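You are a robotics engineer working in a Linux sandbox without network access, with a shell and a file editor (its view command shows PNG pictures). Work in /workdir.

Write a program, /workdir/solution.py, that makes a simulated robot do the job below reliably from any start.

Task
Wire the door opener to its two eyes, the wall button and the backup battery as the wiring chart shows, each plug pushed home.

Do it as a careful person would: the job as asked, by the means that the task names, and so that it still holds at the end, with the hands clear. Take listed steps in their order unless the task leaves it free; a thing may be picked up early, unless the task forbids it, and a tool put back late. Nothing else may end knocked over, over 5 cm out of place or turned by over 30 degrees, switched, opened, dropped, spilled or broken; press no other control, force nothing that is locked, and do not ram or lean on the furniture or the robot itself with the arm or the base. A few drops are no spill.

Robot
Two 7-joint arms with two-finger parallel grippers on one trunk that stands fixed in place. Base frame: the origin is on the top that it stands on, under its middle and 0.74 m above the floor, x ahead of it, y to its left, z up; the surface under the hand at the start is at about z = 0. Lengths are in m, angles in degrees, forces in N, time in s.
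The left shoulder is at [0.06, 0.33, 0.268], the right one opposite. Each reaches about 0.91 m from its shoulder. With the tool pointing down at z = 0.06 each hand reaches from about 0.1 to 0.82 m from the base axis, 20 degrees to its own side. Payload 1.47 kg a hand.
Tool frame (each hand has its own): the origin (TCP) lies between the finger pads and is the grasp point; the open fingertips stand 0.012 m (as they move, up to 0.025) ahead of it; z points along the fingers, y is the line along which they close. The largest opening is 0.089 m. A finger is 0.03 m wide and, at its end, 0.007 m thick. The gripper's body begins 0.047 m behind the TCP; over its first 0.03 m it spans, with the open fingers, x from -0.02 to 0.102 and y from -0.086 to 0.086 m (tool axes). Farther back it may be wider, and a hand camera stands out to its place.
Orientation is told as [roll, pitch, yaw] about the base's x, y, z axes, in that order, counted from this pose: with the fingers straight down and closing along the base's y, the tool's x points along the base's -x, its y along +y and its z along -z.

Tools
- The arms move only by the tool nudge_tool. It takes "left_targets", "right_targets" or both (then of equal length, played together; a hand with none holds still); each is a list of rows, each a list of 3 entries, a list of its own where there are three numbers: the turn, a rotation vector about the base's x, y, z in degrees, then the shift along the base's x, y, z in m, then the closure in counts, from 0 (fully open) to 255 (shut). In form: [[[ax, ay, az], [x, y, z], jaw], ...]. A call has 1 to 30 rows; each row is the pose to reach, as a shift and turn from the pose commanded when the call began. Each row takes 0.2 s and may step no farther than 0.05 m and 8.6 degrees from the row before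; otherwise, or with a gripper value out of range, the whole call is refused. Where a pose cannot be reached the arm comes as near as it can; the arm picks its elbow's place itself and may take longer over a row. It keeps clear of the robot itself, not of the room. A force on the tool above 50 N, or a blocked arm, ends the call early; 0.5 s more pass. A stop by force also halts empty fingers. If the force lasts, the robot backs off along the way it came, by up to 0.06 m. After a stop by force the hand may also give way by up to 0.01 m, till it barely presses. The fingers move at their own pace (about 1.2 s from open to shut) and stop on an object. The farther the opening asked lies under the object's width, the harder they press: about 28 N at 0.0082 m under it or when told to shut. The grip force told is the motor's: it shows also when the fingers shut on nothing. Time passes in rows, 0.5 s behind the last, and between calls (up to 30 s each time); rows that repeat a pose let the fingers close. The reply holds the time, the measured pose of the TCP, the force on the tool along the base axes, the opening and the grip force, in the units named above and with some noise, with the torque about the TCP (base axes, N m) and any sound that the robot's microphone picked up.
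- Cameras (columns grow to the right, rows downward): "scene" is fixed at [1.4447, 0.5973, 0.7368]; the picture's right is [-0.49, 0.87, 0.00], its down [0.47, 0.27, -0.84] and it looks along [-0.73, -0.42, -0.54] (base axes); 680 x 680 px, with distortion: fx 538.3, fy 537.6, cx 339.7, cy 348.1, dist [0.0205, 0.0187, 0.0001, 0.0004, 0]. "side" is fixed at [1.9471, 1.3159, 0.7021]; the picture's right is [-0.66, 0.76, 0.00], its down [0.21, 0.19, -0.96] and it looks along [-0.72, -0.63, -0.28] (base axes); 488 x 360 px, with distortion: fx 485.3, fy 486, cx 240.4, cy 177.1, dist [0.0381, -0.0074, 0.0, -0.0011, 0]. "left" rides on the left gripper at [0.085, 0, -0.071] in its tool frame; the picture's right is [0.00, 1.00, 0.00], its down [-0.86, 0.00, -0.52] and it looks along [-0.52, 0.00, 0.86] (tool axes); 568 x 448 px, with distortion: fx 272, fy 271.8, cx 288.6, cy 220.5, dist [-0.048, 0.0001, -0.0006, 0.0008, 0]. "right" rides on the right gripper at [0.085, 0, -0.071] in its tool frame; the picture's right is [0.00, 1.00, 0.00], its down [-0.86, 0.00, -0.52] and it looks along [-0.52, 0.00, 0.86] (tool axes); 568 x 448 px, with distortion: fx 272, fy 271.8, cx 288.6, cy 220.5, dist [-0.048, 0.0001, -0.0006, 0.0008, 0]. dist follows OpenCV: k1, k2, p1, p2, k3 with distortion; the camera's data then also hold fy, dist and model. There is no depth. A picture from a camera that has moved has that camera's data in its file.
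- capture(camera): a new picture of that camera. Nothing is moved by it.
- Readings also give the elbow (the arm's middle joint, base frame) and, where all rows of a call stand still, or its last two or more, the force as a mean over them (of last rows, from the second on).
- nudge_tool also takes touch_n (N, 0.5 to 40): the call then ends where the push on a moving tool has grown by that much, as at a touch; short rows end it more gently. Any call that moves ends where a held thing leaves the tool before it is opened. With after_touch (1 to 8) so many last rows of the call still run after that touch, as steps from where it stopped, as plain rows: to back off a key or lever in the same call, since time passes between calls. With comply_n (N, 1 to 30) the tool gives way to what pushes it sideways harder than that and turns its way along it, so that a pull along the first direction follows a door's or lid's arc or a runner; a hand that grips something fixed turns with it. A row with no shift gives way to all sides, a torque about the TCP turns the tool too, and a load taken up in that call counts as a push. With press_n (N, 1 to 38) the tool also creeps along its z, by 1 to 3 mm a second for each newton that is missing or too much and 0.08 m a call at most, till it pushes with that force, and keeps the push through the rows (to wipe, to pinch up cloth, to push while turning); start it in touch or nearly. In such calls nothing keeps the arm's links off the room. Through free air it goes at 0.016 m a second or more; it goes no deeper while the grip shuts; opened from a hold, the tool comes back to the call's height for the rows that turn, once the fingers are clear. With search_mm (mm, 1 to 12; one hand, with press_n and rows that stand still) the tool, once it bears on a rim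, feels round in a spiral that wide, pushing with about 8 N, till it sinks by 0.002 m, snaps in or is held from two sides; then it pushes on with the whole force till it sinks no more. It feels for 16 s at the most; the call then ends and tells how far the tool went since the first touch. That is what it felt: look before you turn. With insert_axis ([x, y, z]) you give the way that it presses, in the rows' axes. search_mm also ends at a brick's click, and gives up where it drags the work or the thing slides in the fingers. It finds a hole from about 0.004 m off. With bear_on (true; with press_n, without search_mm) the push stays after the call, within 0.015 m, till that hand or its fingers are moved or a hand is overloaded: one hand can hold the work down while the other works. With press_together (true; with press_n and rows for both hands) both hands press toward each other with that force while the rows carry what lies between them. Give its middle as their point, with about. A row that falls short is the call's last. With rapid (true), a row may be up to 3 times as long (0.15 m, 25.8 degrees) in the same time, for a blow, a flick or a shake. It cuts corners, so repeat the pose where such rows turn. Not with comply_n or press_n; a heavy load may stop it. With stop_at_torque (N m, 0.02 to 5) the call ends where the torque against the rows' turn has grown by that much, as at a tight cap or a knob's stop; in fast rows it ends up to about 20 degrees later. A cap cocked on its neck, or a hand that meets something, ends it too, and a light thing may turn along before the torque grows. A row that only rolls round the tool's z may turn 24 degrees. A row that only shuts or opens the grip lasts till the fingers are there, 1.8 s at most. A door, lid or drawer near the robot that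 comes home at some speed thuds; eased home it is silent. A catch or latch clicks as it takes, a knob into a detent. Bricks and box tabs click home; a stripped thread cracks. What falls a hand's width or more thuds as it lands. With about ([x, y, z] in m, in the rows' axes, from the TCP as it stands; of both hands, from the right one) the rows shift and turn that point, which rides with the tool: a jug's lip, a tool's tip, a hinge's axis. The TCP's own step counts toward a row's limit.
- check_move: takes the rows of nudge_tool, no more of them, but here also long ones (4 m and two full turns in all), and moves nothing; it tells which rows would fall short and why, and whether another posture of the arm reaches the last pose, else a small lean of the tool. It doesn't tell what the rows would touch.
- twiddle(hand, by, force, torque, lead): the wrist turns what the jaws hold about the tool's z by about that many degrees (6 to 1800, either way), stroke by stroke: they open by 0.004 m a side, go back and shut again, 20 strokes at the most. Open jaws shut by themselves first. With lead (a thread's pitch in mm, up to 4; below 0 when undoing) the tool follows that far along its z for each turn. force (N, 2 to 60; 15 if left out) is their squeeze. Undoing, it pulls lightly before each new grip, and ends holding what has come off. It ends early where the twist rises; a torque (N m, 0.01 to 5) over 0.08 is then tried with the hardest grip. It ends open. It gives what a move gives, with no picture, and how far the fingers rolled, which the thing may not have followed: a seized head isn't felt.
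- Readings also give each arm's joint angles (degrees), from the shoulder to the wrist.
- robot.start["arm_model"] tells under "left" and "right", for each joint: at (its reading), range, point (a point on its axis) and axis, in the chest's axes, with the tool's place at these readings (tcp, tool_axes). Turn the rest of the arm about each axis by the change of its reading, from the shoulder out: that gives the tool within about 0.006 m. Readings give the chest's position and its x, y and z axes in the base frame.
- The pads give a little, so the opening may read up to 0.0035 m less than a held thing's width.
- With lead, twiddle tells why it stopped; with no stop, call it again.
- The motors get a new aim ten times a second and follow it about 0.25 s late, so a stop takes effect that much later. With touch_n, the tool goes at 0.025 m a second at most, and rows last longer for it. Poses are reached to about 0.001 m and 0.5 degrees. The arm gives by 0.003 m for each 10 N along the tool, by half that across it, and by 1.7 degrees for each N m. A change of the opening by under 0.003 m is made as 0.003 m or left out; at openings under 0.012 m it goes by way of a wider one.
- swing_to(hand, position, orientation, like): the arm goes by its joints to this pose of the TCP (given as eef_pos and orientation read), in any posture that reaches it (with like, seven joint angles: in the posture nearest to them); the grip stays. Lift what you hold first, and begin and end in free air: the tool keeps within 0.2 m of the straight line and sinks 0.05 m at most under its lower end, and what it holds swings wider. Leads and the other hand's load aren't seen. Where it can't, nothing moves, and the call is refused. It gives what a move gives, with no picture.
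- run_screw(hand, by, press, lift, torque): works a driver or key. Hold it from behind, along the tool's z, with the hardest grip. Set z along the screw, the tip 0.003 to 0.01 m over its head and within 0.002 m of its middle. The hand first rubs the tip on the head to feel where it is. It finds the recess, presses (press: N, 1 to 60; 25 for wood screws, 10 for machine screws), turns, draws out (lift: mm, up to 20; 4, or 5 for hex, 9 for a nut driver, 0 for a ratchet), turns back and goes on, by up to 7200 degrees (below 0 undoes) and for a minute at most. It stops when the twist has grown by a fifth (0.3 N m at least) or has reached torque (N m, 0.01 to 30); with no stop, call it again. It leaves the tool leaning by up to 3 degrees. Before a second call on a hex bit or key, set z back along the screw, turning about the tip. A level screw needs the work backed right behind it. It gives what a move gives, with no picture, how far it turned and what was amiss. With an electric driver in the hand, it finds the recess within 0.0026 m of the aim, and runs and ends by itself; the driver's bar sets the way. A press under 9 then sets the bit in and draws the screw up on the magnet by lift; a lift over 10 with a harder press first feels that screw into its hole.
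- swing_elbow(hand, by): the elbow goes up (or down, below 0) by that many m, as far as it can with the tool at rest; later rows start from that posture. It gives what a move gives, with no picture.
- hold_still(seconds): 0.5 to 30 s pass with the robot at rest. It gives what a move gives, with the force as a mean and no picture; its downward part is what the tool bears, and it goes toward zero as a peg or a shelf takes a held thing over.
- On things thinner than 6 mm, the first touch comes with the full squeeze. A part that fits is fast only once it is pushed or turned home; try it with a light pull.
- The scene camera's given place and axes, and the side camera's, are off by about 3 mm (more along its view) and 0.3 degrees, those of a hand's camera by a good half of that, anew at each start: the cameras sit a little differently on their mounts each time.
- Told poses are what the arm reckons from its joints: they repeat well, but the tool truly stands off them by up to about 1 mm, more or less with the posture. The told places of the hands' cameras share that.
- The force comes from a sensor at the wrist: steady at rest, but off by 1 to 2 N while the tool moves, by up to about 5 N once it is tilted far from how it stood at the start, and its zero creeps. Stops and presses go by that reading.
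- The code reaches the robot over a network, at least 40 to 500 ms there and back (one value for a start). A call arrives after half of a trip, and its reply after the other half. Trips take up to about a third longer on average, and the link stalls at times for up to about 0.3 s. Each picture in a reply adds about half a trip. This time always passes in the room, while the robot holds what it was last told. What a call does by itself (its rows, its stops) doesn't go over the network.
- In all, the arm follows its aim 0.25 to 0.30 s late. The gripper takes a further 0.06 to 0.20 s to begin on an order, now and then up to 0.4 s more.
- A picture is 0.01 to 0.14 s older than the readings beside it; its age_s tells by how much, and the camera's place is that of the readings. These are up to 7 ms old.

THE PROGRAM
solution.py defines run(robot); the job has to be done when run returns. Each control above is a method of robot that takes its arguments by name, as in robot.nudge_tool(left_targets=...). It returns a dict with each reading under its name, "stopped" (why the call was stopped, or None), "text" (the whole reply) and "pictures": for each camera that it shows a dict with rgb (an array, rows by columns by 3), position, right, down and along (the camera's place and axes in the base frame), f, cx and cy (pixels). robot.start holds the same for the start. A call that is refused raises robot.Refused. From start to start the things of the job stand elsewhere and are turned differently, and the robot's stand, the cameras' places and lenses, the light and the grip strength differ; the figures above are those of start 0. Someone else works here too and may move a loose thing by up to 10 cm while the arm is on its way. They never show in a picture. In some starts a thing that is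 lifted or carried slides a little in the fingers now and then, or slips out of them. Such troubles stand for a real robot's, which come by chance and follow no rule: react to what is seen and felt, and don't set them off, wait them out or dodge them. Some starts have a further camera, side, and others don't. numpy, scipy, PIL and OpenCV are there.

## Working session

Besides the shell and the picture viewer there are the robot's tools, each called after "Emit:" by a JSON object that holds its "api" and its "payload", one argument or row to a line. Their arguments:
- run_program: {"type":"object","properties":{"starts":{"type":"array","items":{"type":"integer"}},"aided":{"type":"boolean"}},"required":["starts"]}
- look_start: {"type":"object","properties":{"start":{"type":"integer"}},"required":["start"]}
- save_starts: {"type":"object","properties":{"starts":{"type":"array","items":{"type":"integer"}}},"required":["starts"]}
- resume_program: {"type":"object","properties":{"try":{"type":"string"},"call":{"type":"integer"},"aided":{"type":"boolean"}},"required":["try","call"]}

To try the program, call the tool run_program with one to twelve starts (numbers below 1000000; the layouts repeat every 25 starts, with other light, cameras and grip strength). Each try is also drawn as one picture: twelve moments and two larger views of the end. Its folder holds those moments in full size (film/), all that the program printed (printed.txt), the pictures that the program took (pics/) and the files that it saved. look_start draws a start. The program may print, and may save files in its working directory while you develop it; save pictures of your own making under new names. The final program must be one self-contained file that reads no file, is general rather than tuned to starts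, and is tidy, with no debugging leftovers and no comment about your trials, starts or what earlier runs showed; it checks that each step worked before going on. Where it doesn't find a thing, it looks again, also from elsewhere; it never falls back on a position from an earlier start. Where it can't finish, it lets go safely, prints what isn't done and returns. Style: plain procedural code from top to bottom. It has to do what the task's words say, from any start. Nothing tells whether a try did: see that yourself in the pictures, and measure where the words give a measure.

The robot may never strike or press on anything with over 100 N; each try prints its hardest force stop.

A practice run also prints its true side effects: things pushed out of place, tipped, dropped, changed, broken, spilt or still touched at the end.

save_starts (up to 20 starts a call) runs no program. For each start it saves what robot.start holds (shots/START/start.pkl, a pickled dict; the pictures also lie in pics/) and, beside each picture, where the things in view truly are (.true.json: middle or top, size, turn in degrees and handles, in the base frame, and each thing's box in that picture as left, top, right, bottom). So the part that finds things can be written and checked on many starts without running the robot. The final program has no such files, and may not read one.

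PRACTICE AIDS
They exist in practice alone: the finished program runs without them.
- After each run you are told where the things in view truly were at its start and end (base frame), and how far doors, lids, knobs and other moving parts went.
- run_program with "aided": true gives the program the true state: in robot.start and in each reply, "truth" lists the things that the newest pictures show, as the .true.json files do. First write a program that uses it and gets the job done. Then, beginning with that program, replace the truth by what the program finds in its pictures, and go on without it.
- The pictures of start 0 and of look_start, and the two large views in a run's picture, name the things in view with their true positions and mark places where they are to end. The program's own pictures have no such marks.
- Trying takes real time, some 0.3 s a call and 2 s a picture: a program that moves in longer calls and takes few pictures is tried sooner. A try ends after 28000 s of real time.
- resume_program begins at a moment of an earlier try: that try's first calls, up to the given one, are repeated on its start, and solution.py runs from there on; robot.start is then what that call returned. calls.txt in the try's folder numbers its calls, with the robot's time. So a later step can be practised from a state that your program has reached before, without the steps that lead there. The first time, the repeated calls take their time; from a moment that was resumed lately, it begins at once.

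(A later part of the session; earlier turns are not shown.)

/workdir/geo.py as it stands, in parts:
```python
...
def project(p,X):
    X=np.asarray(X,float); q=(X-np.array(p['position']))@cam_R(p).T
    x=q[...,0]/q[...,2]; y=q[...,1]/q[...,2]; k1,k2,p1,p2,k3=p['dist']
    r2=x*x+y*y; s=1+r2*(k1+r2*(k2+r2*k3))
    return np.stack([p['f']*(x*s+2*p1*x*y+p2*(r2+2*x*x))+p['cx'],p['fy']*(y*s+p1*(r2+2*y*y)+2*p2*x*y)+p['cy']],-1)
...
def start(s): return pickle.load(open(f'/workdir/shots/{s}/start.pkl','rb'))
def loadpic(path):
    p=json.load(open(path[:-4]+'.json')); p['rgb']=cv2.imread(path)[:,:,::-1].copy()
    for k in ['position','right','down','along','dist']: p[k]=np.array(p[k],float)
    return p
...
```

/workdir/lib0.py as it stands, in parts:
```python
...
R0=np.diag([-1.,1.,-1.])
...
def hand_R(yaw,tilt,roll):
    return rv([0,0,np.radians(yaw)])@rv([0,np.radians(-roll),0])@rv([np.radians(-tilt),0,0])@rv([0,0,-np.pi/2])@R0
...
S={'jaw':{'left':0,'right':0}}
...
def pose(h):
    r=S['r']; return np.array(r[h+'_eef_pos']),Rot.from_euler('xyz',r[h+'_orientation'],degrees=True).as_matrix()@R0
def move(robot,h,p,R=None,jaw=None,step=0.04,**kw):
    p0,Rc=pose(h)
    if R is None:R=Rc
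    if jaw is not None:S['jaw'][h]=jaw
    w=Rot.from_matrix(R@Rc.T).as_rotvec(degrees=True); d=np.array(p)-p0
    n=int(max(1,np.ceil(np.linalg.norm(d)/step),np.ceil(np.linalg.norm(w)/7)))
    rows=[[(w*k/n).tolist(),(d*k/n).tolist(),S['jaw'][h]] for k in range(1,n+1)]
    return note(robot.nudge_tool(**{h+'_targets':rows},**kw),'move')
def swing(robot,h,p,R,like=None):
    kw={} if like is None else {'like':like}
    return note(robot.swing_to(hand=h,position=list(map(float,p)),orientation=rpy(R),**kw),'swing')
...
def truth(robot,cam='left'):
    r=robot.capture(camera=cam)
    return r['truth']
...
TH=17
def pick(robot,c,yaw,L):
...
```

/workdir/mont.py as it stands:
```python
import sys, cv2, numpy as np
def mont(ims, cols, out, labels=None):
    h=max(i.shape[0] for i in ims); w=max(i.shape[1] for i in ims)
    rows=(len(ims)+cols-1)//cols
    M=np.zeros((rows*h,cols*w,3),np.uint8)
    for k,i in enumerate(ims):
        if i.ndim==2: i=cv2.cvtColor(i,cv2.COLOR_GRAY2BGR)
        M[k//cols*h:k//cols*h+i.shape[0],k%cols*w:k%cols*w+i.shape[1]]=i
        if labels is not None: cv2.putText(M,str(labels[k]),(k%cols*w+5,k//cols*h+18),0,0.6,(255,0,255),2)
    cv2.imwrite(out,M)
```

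```bash
cd /workdir; d=$(ls -d runs/* | tail -1); echo $d; cut -c1-135 $d/printed.txt | sed 's/pics \[\] //'; grep -h '^\[{' $d/printed.txt | python3 -c "
import sys
for l in sys.stdin: print([(t['name'][0],t['centre'],t['yaw'],t['tilt']) for t in eval(l)])"
```

```text
runs/004_start0
 t 0.0 stop None pics ['scene', 'right', 'left', 'side'] [0.3064, 0.3914, 0.431] [0.0, 0.0, 0.0] F [0.0, 0.0, 0.0] w 0.0888 0.0 [-50.0,
swing t 2.4 stop None [0.3065, 0.3913, 0.431] [0.0, 0.0, 0.0] F [-0.1, 0.1, 0.1] w 0.0888 0.0 [-50.0, -42.2, 18.7, 115.7, 12.9,
swing t 4.8 stop None [0.4494, 0.2796, 0.1497] [0.0, -15.1, -90.2] F [0.4, -0.1, 0.0] w 0.0888 0.1 [-6.0, -8.3, 6.3, 140.4, 21.
move t 6.3 stop None [0.4411, 0.246, 0.0746] [-0.1, -16.6, -96.9] F [-0.2, -0.1, 0.1] w 0.0317 0.1 [-2.6, 1.9, 8.8, 143.8, 27.3
move t 8.1 stop None [0.4405, 0.2453, 0.037] [0.0, -17.2, -96.9] F [0.0, 0.1, 0.2] w 0.0317 0.1 [-2.4, 8.2, 9.3, 144.3, 31.4, 3
move t 9.2 stop None [0.4398, 0.2453, 0.0356] [0.0, -17.1, -96.9] F [0.4, 0.3, -0.3] w 0.0317 0.1 [-2.4, 8.3, 9.4, 144.4, 31.5,
move t 11.2 stop stopped in row 6 (left hand): the force on the tool changed by as much as was asked; the commanded pose now lies on th
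      ["stopped in row 6 (left hand): the force on the tool changed by as much as was asked; the commanded pose now lies on the row's l
move t 12.3 stop None [0.4403, 0.2458, 0.0302] [0.0, -17.1, -96.8] F [0.2, 0.3, -0.1] w 0.0317 0.2 [-2.4, 9.3, 9.4, 144.3, 32.1
move t 14.5 stop None [0.4404, 0.2457, 0.0302] [0.0, -17.1, -97.4] F [0.4, 0.4, 0.1] w 0.0149 27.9 [-2.4, 9.4, 9.4, 144.2, 31.9
move t 16.4 stop None [0.4395, 0.2453, 0.0703] [-0.1, -16.6, -96.9] F [0.3, 0.3, -0.4] w 0.0149 28.0 [-2.1, 2.3, 8.5, 144.3, 27
move t 18.4 stop None [0.3778, 0.2199, 0.0932] [0.3, -17.1, -90.3] F [0.2, 0.1, -0.1] w 0.0149 27.5 [1.0, -13.3, 11.6, 156.9, 3
move t 19.6 stop None [0.3782, 0.2205, 0.0718] [-0.2, -17.0, -89.8] F [0.3, -0.3, -0.4] w 0.0149 27.4 [1.6, -8.9, 11.6, 157.1, 
move t 20.7 stop None [0.3786, 0.2208, 0.072] [-0.2, -17.1, -89.7] F [0.2, -0.2, -0.3] w 0.0149 27.2 [1.5, -8.8, 11.6, 157.0, 3
move t 22.4 stop None [0.3776, 0.194, 0.072] [0.3, -16.8, -90.4] F [0.1, 0.3, -0.3] w 0.0149 28.2 [3.9, -8.2, 14.4, 156.5, 36.6
move t 23.5 stop None [0.3784, 0.1954, 0.0732] [-0.2, -17.1, -89.7] F [0.4, 0.1, -0.3] w 0.0149 27.3 [3.7, -8.1, 14.0, 156.2, 3
push t 26.2 stop None [0.3782, 0.1929, 0.0729] [-0.2, -17.1, -89.7] F [0.5, 0.1, -0.4] w 0.0149 27.9 [3.9, -7.9, 14.3, 156.1, 3
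push t 27.8 stop None [0.3783, 0.1908, 0.0727] [-0.2, -17.1, -89.7] F [0.2, 0.0, -0.5] w 0.0149 28.0 [4.0, -7.8, 14.5, 156.0, 3
push t 29.4 stop None [0.378, 0.1893, 0.0728] [-0.2, -17.1, -89.7] F [0.2, 0.9, -0.3] w 0.0149 28.5 [4.2, -7.8, 14.6, 156.0, 36
push t 30.9 stop None [0.3777, 0.188, 0.0727] [-0.3, -17.0, -89.7] F [-1.0, 3.0, 0.7] w 0.0149 27.9 [4.3, -7.7, 14.8, 156.0, 36
push t 32.4 stop None [0.3778, 0.186, 0.0727] [-0.4, -17.0, -89.7] F [-1.5, 3.8, 1.2] w 0.0149 28.1 [4.4, -7.6, 15.0, 155.8, 36
push t 33.9 stop None [0.3778, 0.1846, 0.0725] [-0.4, -17.0, -89.7] F [-1.6, 4.8, 1.6] w 0.0149 28.3 [4.5, -7.5, 15.1, 155.7, 3
push t 35.4 stop None [0.3778, 0.1841, 0.0726] [-0.4, -16.9, -89.6] F [-1.9, 7.1, 2.0] w 0.0149 27.6 [4.6, -7.5, 15.2, 155.7, 3
push t 36.9 stop None [0.3777, 0.183, 0.0726] [-0.4, -16.8, -89.5] F [-1.5, 8.9, 1.9] w 0.0149 27.6 [4.7, -7.5, 15.4, 155.7, 36
push t 38.5 stop None [0.3779, 0.1808, 0.0726] [-0.4, -16.8, -89.5] F [-2.4, 9.9, 2.3] w 0.0149 28.4 [4.8, -7.3, 15.6, 155.6, 3
push t 40.0 stop None [0.3778, 0.1788, 0.0726] [-0.4, -16.8, -89.5] F [-2.4, 9.7, 2.4] w 0.0149 28.2 [4.9, -7.2, 15.8, 155.5, 3
      ['heard: snap'] [0.1, 0.1, -0.12]
push t 41.5 stop None [0.3778, 0.1783, 0.0726] [-0.5, -16.8, -89.5] F [-2.7, 13.4, 2.8] w 0.0149 27.8 [5.0, -7.1, 15.8, 155.4, 
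push t 43.0 stop None [0.3778, 0.1783, 0.0726] [-0.5, -16.7, -89.5] F [-2.3, 16.6, 3.0] w 0.0152 27.6 [5.0, -7.2, 15.8, 155.4, 
[{'name': 'orange plug', 'centre': [0.916, 0.291, 0.008], 'size': [0.015, 0.015, 0.054], 'yaw': -144.0, 'tilt': 90, 'foot_top_z': [0.0,
move t 45.5 stop None [0.3778, 0.1783, 0.0726] [-0.5, -16.6, -89.5] F [0.3, -0.1, 0.0] w 0.0281 0.1 [4.9, -7.2, 15.9, 155.4, 36
move t 47.0 stop None [0.3786, 0.1809, 0.1531] [-0.1, -17.1, -89.6] F [0.4, 0.0, -0.2] w 0.0281 0.2 [2.7, -20.7, 14.4, 151.9, 2
[{'name': 'orange plug', 'centre': [0.916, 0.291, 0.008], 'size': [0.015, 0.015, 0.054], 'yaw': -144.0, 'tilt': 90, 'foot_top_z': [0.0,
move t 50.3 stop None [0.3564, 0.3097, 0.0743] [0.1, -16.9, -59.3] F [0.2, 0.0, 0.0] w 0.0307 0.1 [-6.6, -20.1, 6.5, 168.1, 37.
move t 52.2 stop None [0.3583, 0.309, 0.0366] [0.0, -17.0, -58.9] F [0.4, 0.3, 0.3] w 0.0307 0.1 [-0.4, -9.2, 3.7, 167.0, 50.5,
move t 53.3 stop None [0.3564, 0.3093, 0.0354] [0.0, -17.0, -58.8] F [0.5, -0.3, -0.2] w 0.0307 0.1 [-0.3, -9.1, 3.7, 167.2, 51
move t 55.4 stop stopped in row 6 (left hand): the force on the tool changed by as much as was asked; the commanded pose now lies on th
      ["stopped in row 6 (left hand): the force on the tool changed by as much as was asked; the commanded pose now lies on the row's l
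move t 56.5 stop None [0.3569, 0.3094, 0.0301] [0.1, -17.0, -58.9] F [0.3, -0.4, 0.0] w 0.0307 0.1 [0.5, -7.4, 3.4, 166.7, 53.9
move t 58.7 stop None [0.3571, 0.3094, 0.0301] [0.0, -17.0, -58.9] F [0.2, -0.2, 0.1] w 0.0149 27.9 [0.5, -7.4, 3.4, 166.6, 53.
move t 60.6 stop None [0.3576, 0.3097, 0.0712] [-0.3, -17.0, -59.2] F [0.3, -0.3, -0.1] w 0.0149 27.7 [-5.6, -18.9, 5.4, 167.8,
move t 63.2 stop None [0.5395, 0.2208, 0.0913] [0.3, -17.2, -90.0] F [0.2, 0.0, 0.1] w 0.0152 27.9 [-1.0, 14.5, 8.6, 124.8, 23.
move t 64.4 stop None [0.5381, 0.2221, 0.0729] [0.2, -16.8, -89.8] F [0.2, -0.1, -0.1] w 0.0152 28.0 [-0.8, 16.6, 8.6, 125.4, 2
move t 65.5 stop None [0.5398, 0.2219, 0.0726] [-0.3, -17.0, -90.2] F [0.1, 0.2, -0.2] w 0.0152 28.1 [-0.9, 17.2, 8.5, 124.5, 2
move t 67.4 stop None [0.5382, 0.1953, 0.0711] [0.1, -17.2, -89.7] F [0.2, 0.3, -0.3] w 0.0149 27.9 [1.3, 17.4, 9.6, 124.8, 23.
move t 68.6 stop None [0.5395, 0.1957, 0.0725] [-0.2, -16.8, -90.2] F [0.3, -0.3, -0.2] w 0.0149 27.7 [1.6, 17.6, 9.3, 124.1, 2
push t 71.2 stop None [0.5395, 0.1935, 0.0724] [-0.2, -16.8, -90.2] F [0.5, 0.0, -0.1] w 0.0149 27.9 [1.8, 17.7, 9.4, 124.0, 22
push t 72.8 stop None [0.5393, 0.1918, 0.0725] [-0.2, -16.8, -90.2] F [0.1, 0.2, 0.0] w 0.0149 27.9 [1.9, 17.7, 9.4, 124.0, 22.
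push t 74.3 stop None [0.5392, 0.19, 0.0728] [-0.3, -16.8, -90.2] F [-1.3, 1.7, 1.1] w 0.0149 27.5 [2.1, 17.8, 9.5, 123.9, 22.6
push t 75.8 stop None [0.5391, 0.189, 0.0727] [-0.2, -16.7, -90.1] F [-0.9, 2.6, 0.5] w 0.0149 27.5 [2.3, 17.7, 9.4, 123.9, 22.
push t 77.3 stop None [0.539, 0.1881, 0.0728] [-0.3, -16.6, -90.1] F [-2.2, 4.2, 1.5] w 0.0149 27.6 [2.4, 17.8, 9.4, 123.8, 22.
push t 78.8 stop None [0.5389, 0.1852, 0.0727] [-0.3, -16.7, -90.2] F [-1.5, 3.0, 1.1] w 0.0149 27.9 [2.6, 17.9, 9.6, 123.8, 22
push t 80.3 stop None [0.5389, 0.1845, 0.0728] [-0.4, -16.6, -90.2] F [-2.6, 5.3, 1.8] w 0.0149 27.7 [2.7, 17.9, 9.5, 123.7, 22
push t 81.9 stop None [0.539, 0.1838, 0.0729] [-0.4, -16.5, -90.1] F [-3.6, 7.1, 2.2] w 0.0149 27.7 [2.9, 18.0, 9.5, 123.6, 22.
push t 83.4 stop None [0.5389, 0.1828, 0.0731] [-0.4, -16.4, -90.0] F [-3.4, 9.1, 2.4] w 0.0149 28.1 [3.1, 17.9, 9.4, 123.6, 22
push t 84.9 stop None [0.5389, 0.1809, 0.0729] [-0.5, -16.4, -90.1] F [-4.5, 8.8, 3.0] w 0.0149 27.9 [3.2, 18.1, 9.5, 123.4, 22
push t 86.4 stop None [0.5392, 0.1788, 0.0731] [-0.5, -16.4, -90.0] F [-4.4, 8.9, 2.7] w 0.0149 27.9 [3.4, 18.1, 9.5, 123.3, 21
      ['heard: snap'] [0.1, 0.17, -0.17]
push t 87.9 stop None [0.5391, 0.1785, 0.0731] [-0.6, -16.4, -89.9] F [-5.2, 11.5, 3.4] w 0.0149 28.1 [3.5, 18.1, 9.5, 123.3, 2
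[{'name': 'orange plug', 'centre': [0.916, 0.291, 0.008], 'size': [0.015, 0.015, 0.054], 'yaw': -144.0, 'tilt': 90, 'foot_top_z': [0.0,
move t 90.2 stop None [0.5392, 0.1786, 0.0731] [-0.6, -16.4, -89.9] F [0.4, -0.1, -0.1] w 0.0281 0.0 [3.5, 18.2, 9.5, 123.3, 21
move t 91.7 stop None [0.5387, 0.1814, 0.1521] [-0.4, -16.8, -90.0] F [0.4, 0.1, -0.2] w 0.0281 0.0 [3.1, 9.4, 8.6, 120.5, 20.2
[{'name': 'orange plug', 'centre': [0.916, 0.291, 0.008], 'size': [0.015, 0.015, 0.054], 'yaw': -144.0, 'tilt': 90, 'foot_top_z': [0.0,
[('o', [0.916, 0.291, 0.008], -144.0, 90), ('o', [0.811, 0.213, 0.008], -144.0, 90), ('r', [0.631, 0.272, 0.008], -175.0, 90), ('r', [0.499, 0.262, 0.008], -171.0, 88), ('y', [0.567, 0.218, 0.008], -168.0, 90), ('y', [0.378, 0.168, 0.05], -180.0, 90), ('g', [0.363, 0.3, 0.008], -149.0, 90), ('g', [0.252, 0.233, 0.008], -149.0, 90)]
[('o', [0.916, 0.291, 0.008], -144.0, 90), ('o', [0.811, 0.213, 0.008], -144.0, 90), ('r', [0.631, 0.272, 0.008], -175.0, 90), ('r', [0.499, 0.262, 0.008], -171.0, 89), ('y', [0.567, 0.218, 0.008], -168.0, 90), ('y', [0.378, 0.168, 0.05], -180.0, 90), ('g', [0.363, 0.3, 0.008], -149.0, 90), ('g', [0.252, 0.233, 0.008], -149.0, 90)]
[('o', [0.916, 0.291, 0.008], -144.0, 90), ('o', [0.811, 0.213, 0.008], -144.0, 90), ('r', [0.631, 0.272, 0.008], -175.0, 90), ('r', [0.499, 0.262, 0.008], -170.0, 89), ('y', [0.567, 0.218, 0.008], -168.0, 90), ('y', [0.378, 0.168, 0.05], 180.0, 90), ('g', [0.539, 0.167, 0.05], 180.0, 89), ('g', [0.268, 0.231, 0.008], 126.0, 90)]
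[('o', [0.916, 0.291, 0.008], -144.0, 90), ('o', [0.811, 0.213, 0.008], -144.0, 90), ('r', [0.631, 0.272, 0.008], -175.0, 90), ('r', [0.499, 0.262, 0.008], -170.0, 89), ('y', [0.567, 0.218, 0.008], -168.0, 90), ('y', [0.378, 0.168, 0.05], 180.0, 90), ('g', [0.539, 0.167, 0.05], 180.0, 90), ('g', [0.268, 0.231, 0.008], 126.0, 90)]
```

```bash
cd /workdir; d=runs/004_start0; grep -A1 "stopped in row" $d/printed.txt | head -2 | cut -c1-700; python3 -c "
from mont import *
import glob
f=sorted(glob.glob('$d/pics/*.png')); f=[x for x in f if '000_' not in x]
L=[x for x in f if 'left' in x]
mont([cv2.resize(cv2.imread(x)[120:400,170:410],None,fx=1.8,fy=1.8,interpolation=cv2.INTER_CUBIC) for x in L],4,'v/a.png',[x[-12:] for x in L])
print(f[-1])"
```

```text
move t 11.2 stop stopped in row 6 (left hand): the force on the tool changed by as much as was asked; the commanded pose now lies on the row's line, as far along as the tool got pics [] [0.4402, 0.2456, 0.0282] [0.0, -17.1, -96.9] F [0.4, 0.3, 0.4] w 0.0317 0.1 [-2.4, 9.7, 9.5, 144.3, 32.2, 30.1, 61.5]
      ["stopped in row 6 (left hand): the force on the tool changed by as much as was asked; the commanded pose now lies on the row's line, as far along as the tool got"] [-0.02, 0.06, -0.03]
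runs/004_start0/pics/087_scene.png
```

View /workdir/v/a.png

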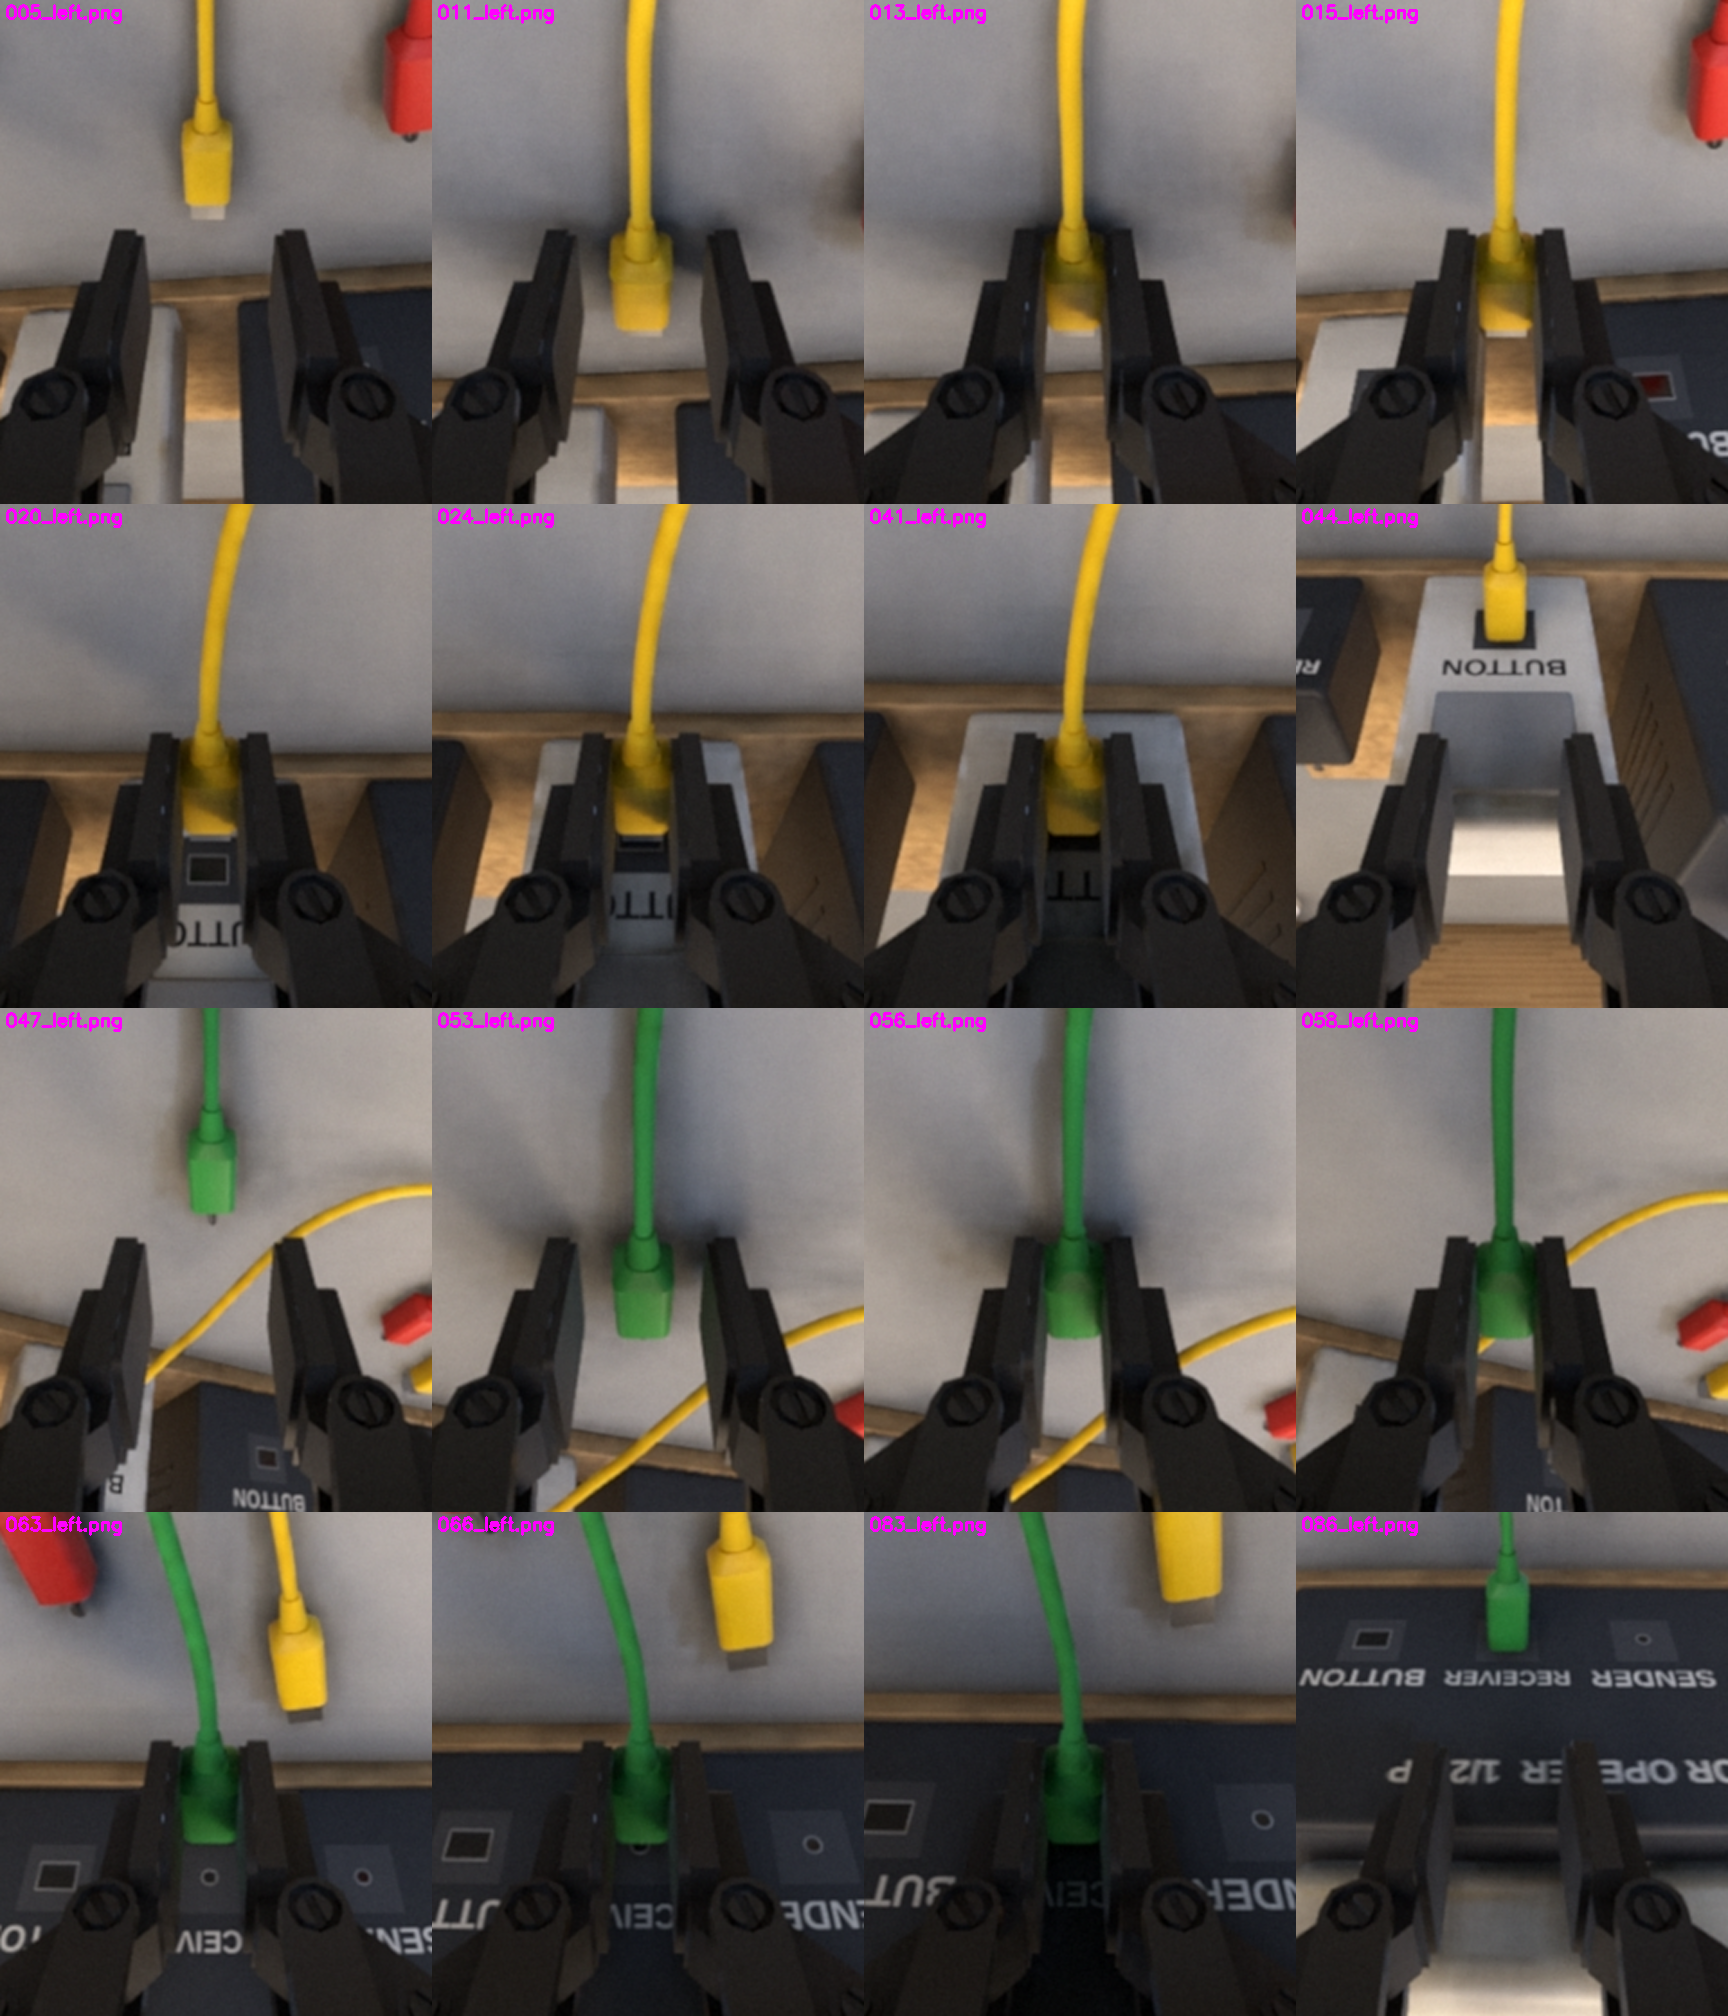

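View /workdir/runs/004_start0/film.png

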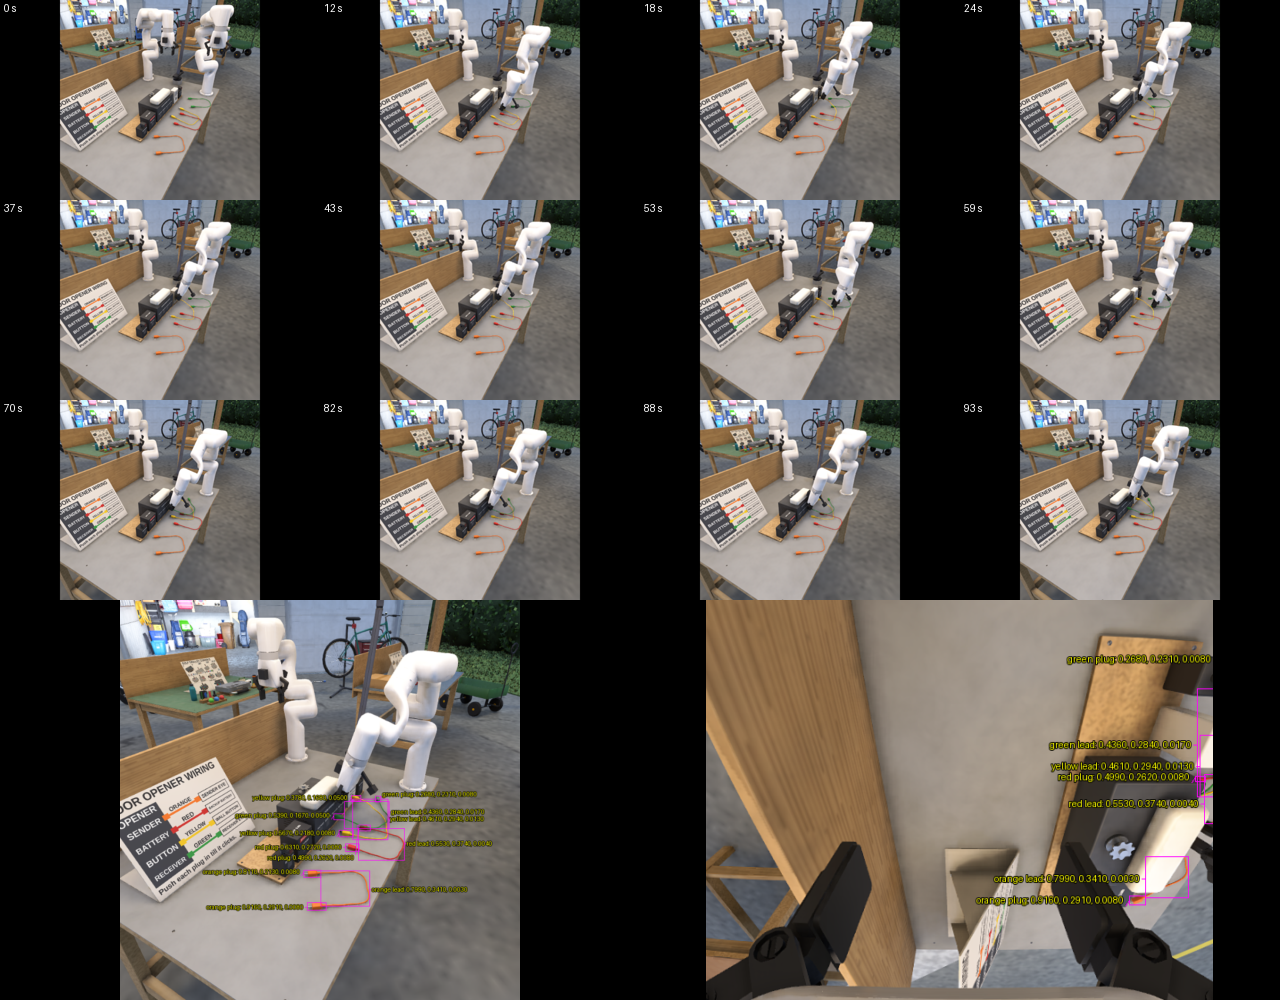

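```bash
cd /workdir; cat > t4.py <<'E'
from geo import *; from mont import *
import itertools
O=np.array([0.566,0.154,0])
B=[(-.33,.33,-.172,.008,0,.012),(-.125,.125,-.16,0,.012,.132),(-.1,.1,-.08,-.01,.132,.162),(.143,.233,-.07,0,.012,.112),(-.223,-.153,-.04,0,.012,.132),(.2545,.3075,-.045,0,.012,.082),(-.3075,-.2545,-.045,0,.012,.082),(.268,.294,-.04,0.0,.092,.118),(-.294,-.268,-.04,0.0,.092,.118)]
def draw(p,k,box):
    im=cv2.resize(p['rgb'][:,:,::-1],None,fx=k,fy=k,interpolation=cv2.INTER_CUBIC)
    for b in B:
        C=np.array(list(itertools.product(b[0:2],b[2:4],b[4:6])))+O
        for i in range(8):
            for j in range(i):
                if bin(i^j).count('1')==1:
                    u=(project(p,np.linspace(C[i],C[j],10))+.5)*k-.5
                    cv2.polylines(im,[(u*8).astype(np.int32)],False,(0,255,0),1,cv2.LINE_AA,3)
    return im[int(box[1]*k):int(box[3]*k),int(box[0]*k):int(box[2]*k)]
a=draw(start(5)['pictures']['scene'],2.3,(270,260,670,530))
b=draw(start(0)['pictures']['right'],2,(200,40,480,380))
c=draw(loadpic('runs/003_start0/pics/011_left.png'),2.3,(200,150,568,330))
d=draw(start(8)['pictures']['scene'],3,(180,260,470,500))
mont([a,b,c,d],2,'v/a.png')
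E
python3 t4.py
```

```text
(no output)
```

View /workdir/v/a.png

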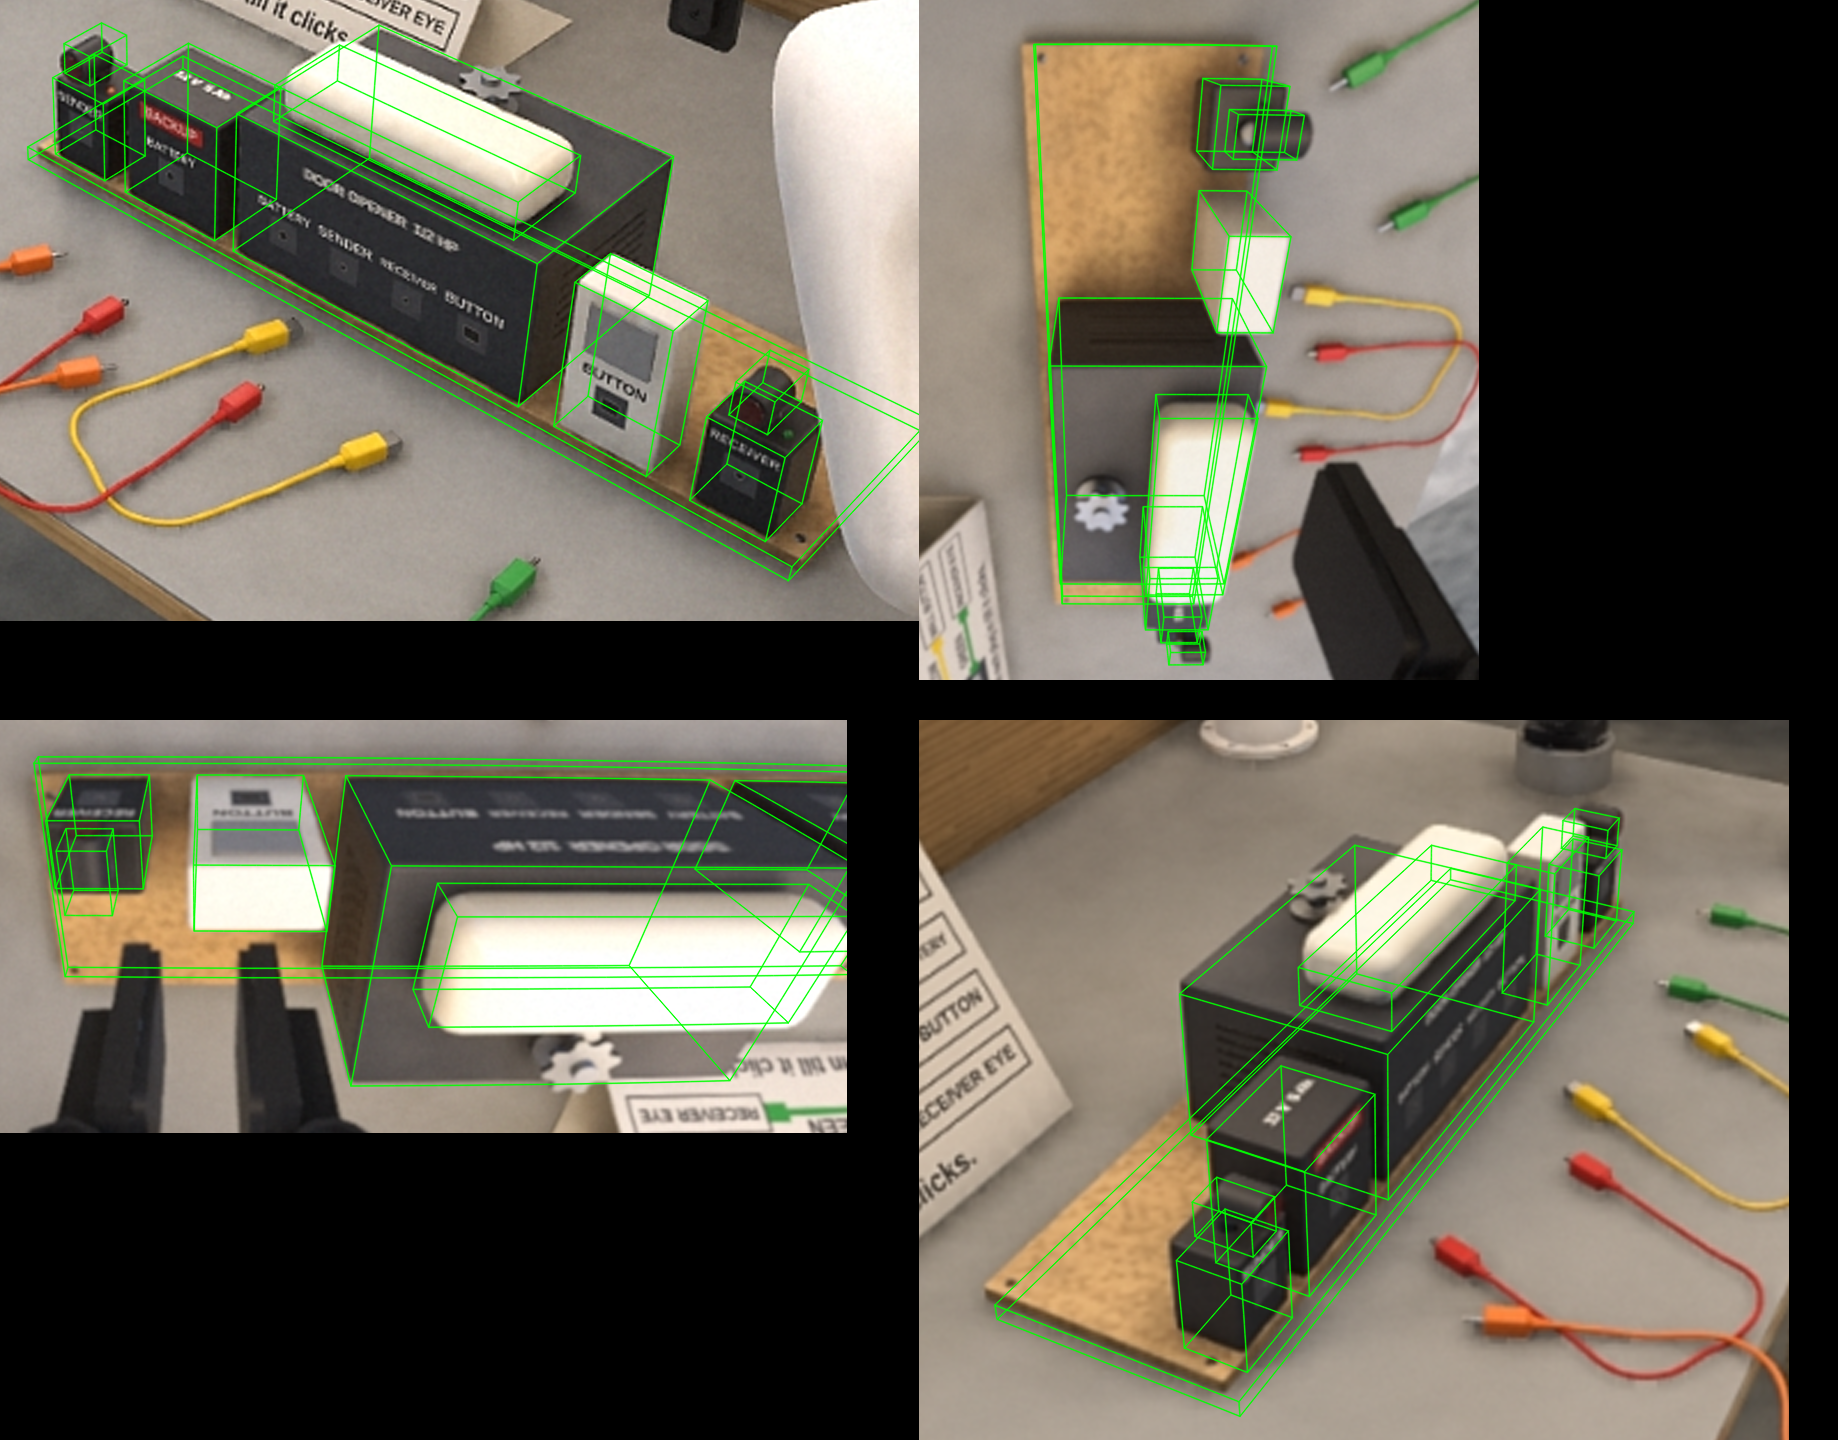

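```bash
cd /workdir; cat lib0.py > solution.py; cat >> solution.py <<'E'
def note(r,tag=''):
    S['r']=r
    if tag!='move' or r['stopped']:
        print(tag,r['time'],(r['stopped'] or '')[:60],r['left_eef_pos'],r['left_orientation'],r['left_contact_force'],r['left_gripper_width'])
        keep=[l for l in r['text'].split('\n') if not l.startswith(('right','left_','chest','time','left joints','stopped in'))]
        if keep: print('     ',keep, [k for k in r if k not in robot_keys])
    return r
robot_keys=set()
def run(robot):
    robot_keys.update(robot.start)
    note(robot.start)
    swing(robot,'right',[0.35,-0.25,0.40],R0)
    swing(robot,'left',[0.45,0.28,0.15],hand_R(0,15,0),like=[-1,20,12,124,31,36,76])
    for c,yaw,L,sx in (((0.439,0.235),-7,0.053,0.378),((0.631,0.272),5,0.050,0.754),((0.363,0.300),31,0.054,0.539)):
        h=pick(robot,c,yaw,L)
        tip=L-0.04
        p=np.array([sx,0.154+tip+0.024,0.050+h]); R=hand_R(0,TH,0)
        move(robot,'left',p+[0,0.03,0.02],R)
        for dx,dz in ((0,0),(1,0),(1.7,0),(2.4,0),(-1.7,0),(0,1.5),(0,2.3),(0,-1.5),(0,-2.3),(3.2,1.5)):
            q=p+[dx/1e3,0,dz/1e3]
            move(robot,'left',q+[0,0.016,0],R)
            move(robot,'left',q+[0,0.010,0],R)
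            move(robot,'left',q+[0,0.004,0],R)
            print('aim',dx,dz,'is',((pose('left')[0]-p)*1e3).round(1))
            r=robot.nudge_tool(left_targets=[[[0,0,0],[0,-0.002*k,0],255] for k in range(1,8)],touch_n=6); S['r']=r
            print('    ->',((pose('left')[0]-p)*1e3).round(1),r['left_contact_force'],(r['stopped'] or '')[:20],'snap' in r['text'])
            if dx<3: move(robot,'left',pose('left')[0]+[0,0.016,0],step=0.008)
        robot.capture(camera='left')
        r=note(robot.nudge_tool(left_targets=[[[0,0,0],[0,0,0],255]]*3,press_n=25,search_mm=5,insert_axis=[0,-1,0]),'search')
        print('    ->',((pose('left')[0]-p)*1e3).round(1))
        robot.capture(camera='left')
        r=note(robot.nudge_tool(left_targets=[[[0,0,0],[0,0,0],255]]*10,press_n=30,insert_axis=[0,-1,0]),'press')
        note(robot.hold_still(seconds=0.5),'hold')
        for k in range(3): note(robot.nudge_tool(left_targets=[[[0,0,0],[0,0.001,0],255]]*3),'pull')
        print([(t['name'][0],t['centre'],t['yaw'],t['tilt']) for t in truth(robot) if 'plug' in t['name'] and t['centre'][2]>0.02])
        q,_=pose('left')
        note(move(robot,'left',q,jaw=175),'open')
        note(move(robot,'left',q+[0,0.01,0.08]),'up')
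E
```

```text
(no output)
```

Emit:
{"api": "run_program", "payload": {
  "starts": [0],
  "aided": true
}}

```text
start 0: the program ran to its end; ended at 317 s after 218 calls; force stops 0; side effects: none; picture: runs/005_start0/film.png
truly, at the start (base frame, m): orange lead middle [0.799, 0.341, 0.003]; orange plug middle [0.916, 0.291, 0.008], turned -144.0 degrees; orange plug middle [0.811, 0.213, 0.008], turned -144.0 degrees; red lead middle [0.557, 0.375, 0.004]; red plug middle [0.631, 0.272, 0.008], turned -175.0 degrees; red plug middle [0.501, 0.262, 0.008], turned -175.0 degrees; yellow lead middle [0.518, 0.336, 0.003]; yellow plug middle [0.568, 0.219, 0.008], turned 173.0 degrees; yellow plug middle [0.439, 0.235, 0.008], turned 173.0 degrees; green lead middle [0.251, 0.36, 0.003]; green plug middle [0.363, 0.3, 0.008], turned -149.0 degrees; green plug middle [0.252, 0.233, 0.008], turned -149.0 degrees
truly, at the end (base frame, m): orange lead middle [0.799, 0.341, 0.003]; orange plug middle [0.916, 0.291, 0.008], turned -144.0 degrees; orange plug middle [0.811, 0.213, 0.008], turned -144.0 degrees; red lead middle [0.668, 0.3, 0.017]; red plug middle [0.754, 0.17, 0.051], turned -180.0 degrees; red plug middle [0.513, 0.257, 0.008], turned 134.0 degrees; yellow lead middle [0.454, 0.293, 0.013]; yellow plug middle [0.567, 0.216, 0.008], turned -163.0 degrees; yellow plug middle [0.378, 0.168, 0.05], turned 179.0 degrees; green lead middle [0.439, 0.285, 0.017]; green plug middle [0.539, 0.167, 0.05], turned -180.0 degrees; green plug middle [0.276, 0.229, 0.008], turned 128.0 degrees
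8.6, 5.5] 0.0152
pull 207.1  [0.7546, 0.1761, 0.0744] [-2.3, -12.0, -89.0] [-10.8, 27.3, 5.5] 0.0152
[('r', [0.754, 0.17, 0.051], -180.0, 87), ('y', [0.378, 0.168, 0.05], -179.0, 89)]
open 210.0  [0.7541, 0.177, 0.0745] [-2.3, -12.1, -89.0] [0.2, -0.3, 0.2] 0.0281
up 211.5  [0.7547, 0.1632, 0.1523] [-2.0, -13.3, -89.6] [0.2, 0.4, -0.4] 0.0281
move 220.2 stopped in row 6 (left hand): the force on the tool changed  [0.3572, 0.3097, 0.0281] [-0.1, -16.8, -58.8] [0.0, 0.0, 1.5] 0.0307
aim 0 0 is [-0.6  3.7 -0.7]
    -> [-0.1 -7.2  0. ] [-1.2, 4.8, 1.3]  False
aim 1 0 is [ 1.   4.1 -0.5]
    -> [ 1.5  0.9 -0.6] [0.2, 0.8, 0.0] stopped in row 6 (le False
aim 1.7 0 is [2.3 3.7 0.2]
    -> [1.8 0.6 0.4] [0.6, 0.6, 0.4] stopped in row 5 (le False
aim 2.4 0 is [2.2 4.5 0. ]
    -> [ 2.6  0.8 -0.1] [0.7, 0.8, 0.6] stopped in row 6 (le False
aim -1.7 0 is [-1.8  3.5  0.2]
    -> [-0.4 -7.1 -0.1] [2.0, 4.1, -1.4]  False
aim 0 1.5 is [0.  4.2 1.3]
    -> [-0.6 -7.4  0.4] [-1.2, 4.6, -0.3]  False
aim 0 2.3 is [-0.5  3.7  2.4]
    -> [-0.5 -7.3  1. ] [-1.3, 4.4, -0.7]  False
aim 0 -1.5 is [ 0.6  3.7 -1.8]
    -> [ 0.3  0.6 -1.8] [0.6, 0.4, 0.0] stopped in row 6 (le False
aim 0 -2.3 is [-0.3  3.6 -2.8]
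    -> [ 0.3  0.5 -2.8] [0.8, 0.4, 0.4] stopped in row 5 (le False
aim 3.2 1.5 is [3.3 4.  1.2]
    -> [3.1 0.5 1.4] [0.4, 0.5, 0.3] stopped in row 6 (le False
search 303.1 stopped in row 3 (left hand): it sank and bears again, or is [0.5384, 0.1779, 0.0735] [-0.3, -14.5, -89.4] [0.6, 0.5, 0.2] 0.0152
      ['the left tool went since the first touch: [-0.004, -0.0149, -0.0003]', 'heard: snap'] ['left_mean force', 'right_mean force', "left joints allow a turn about the tool's z of", 'the left tool went since the first touch', 'heard', 'stopped in row 3 (left hand)']
    -> [ -0.6 -14.1   0.9]
press 306.5  [0.539, 0.1757, 0.0728] [-0.9, -15.6, -88.8] [-6.4, 28.0, 4.4] 0.0152
hold 307.9  [0.539, 0.1757, 0.0728] [-0.9, -15.5, -88.8] [-6.8, 30.3, 4.1] 0.0152
pull 309.4  [0.5385, 0.1757, 0.0728] [0.0, -15.6, -89.1] [-5.2, 26.3, 4.0] 0.0152
pull 311.0  [0.5387, 0.1757, 0.0728] [-0.3, -15.6, -89.0] [-7.2, 27.9, 3.2] 0.0152
pull 312.5  [0.5385, 0.1757, 0.0727] [0.1, -15.6, -89.2] [-7.7, 27.7, 3.1] 0.0152
[('r', [0.754, 0.17, 0.051], -180.0, 87), ('y', [0.378, 0.168, 0.05], 179.0, 90), ('g', [0.539, 0.167, 0.05], -180.0, 90)]
open 315.0  [0.5382, 0.1758, 0.0726] [0.2, -15.6, -89.3] [0.6, -0.2, 0.1] 0.0281
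up 316.5  [0.5385, 0.1748, 0.1502] [-0.2, -13.8, -89.2] [1.4, 8.4, -5.1] 0.0277
```

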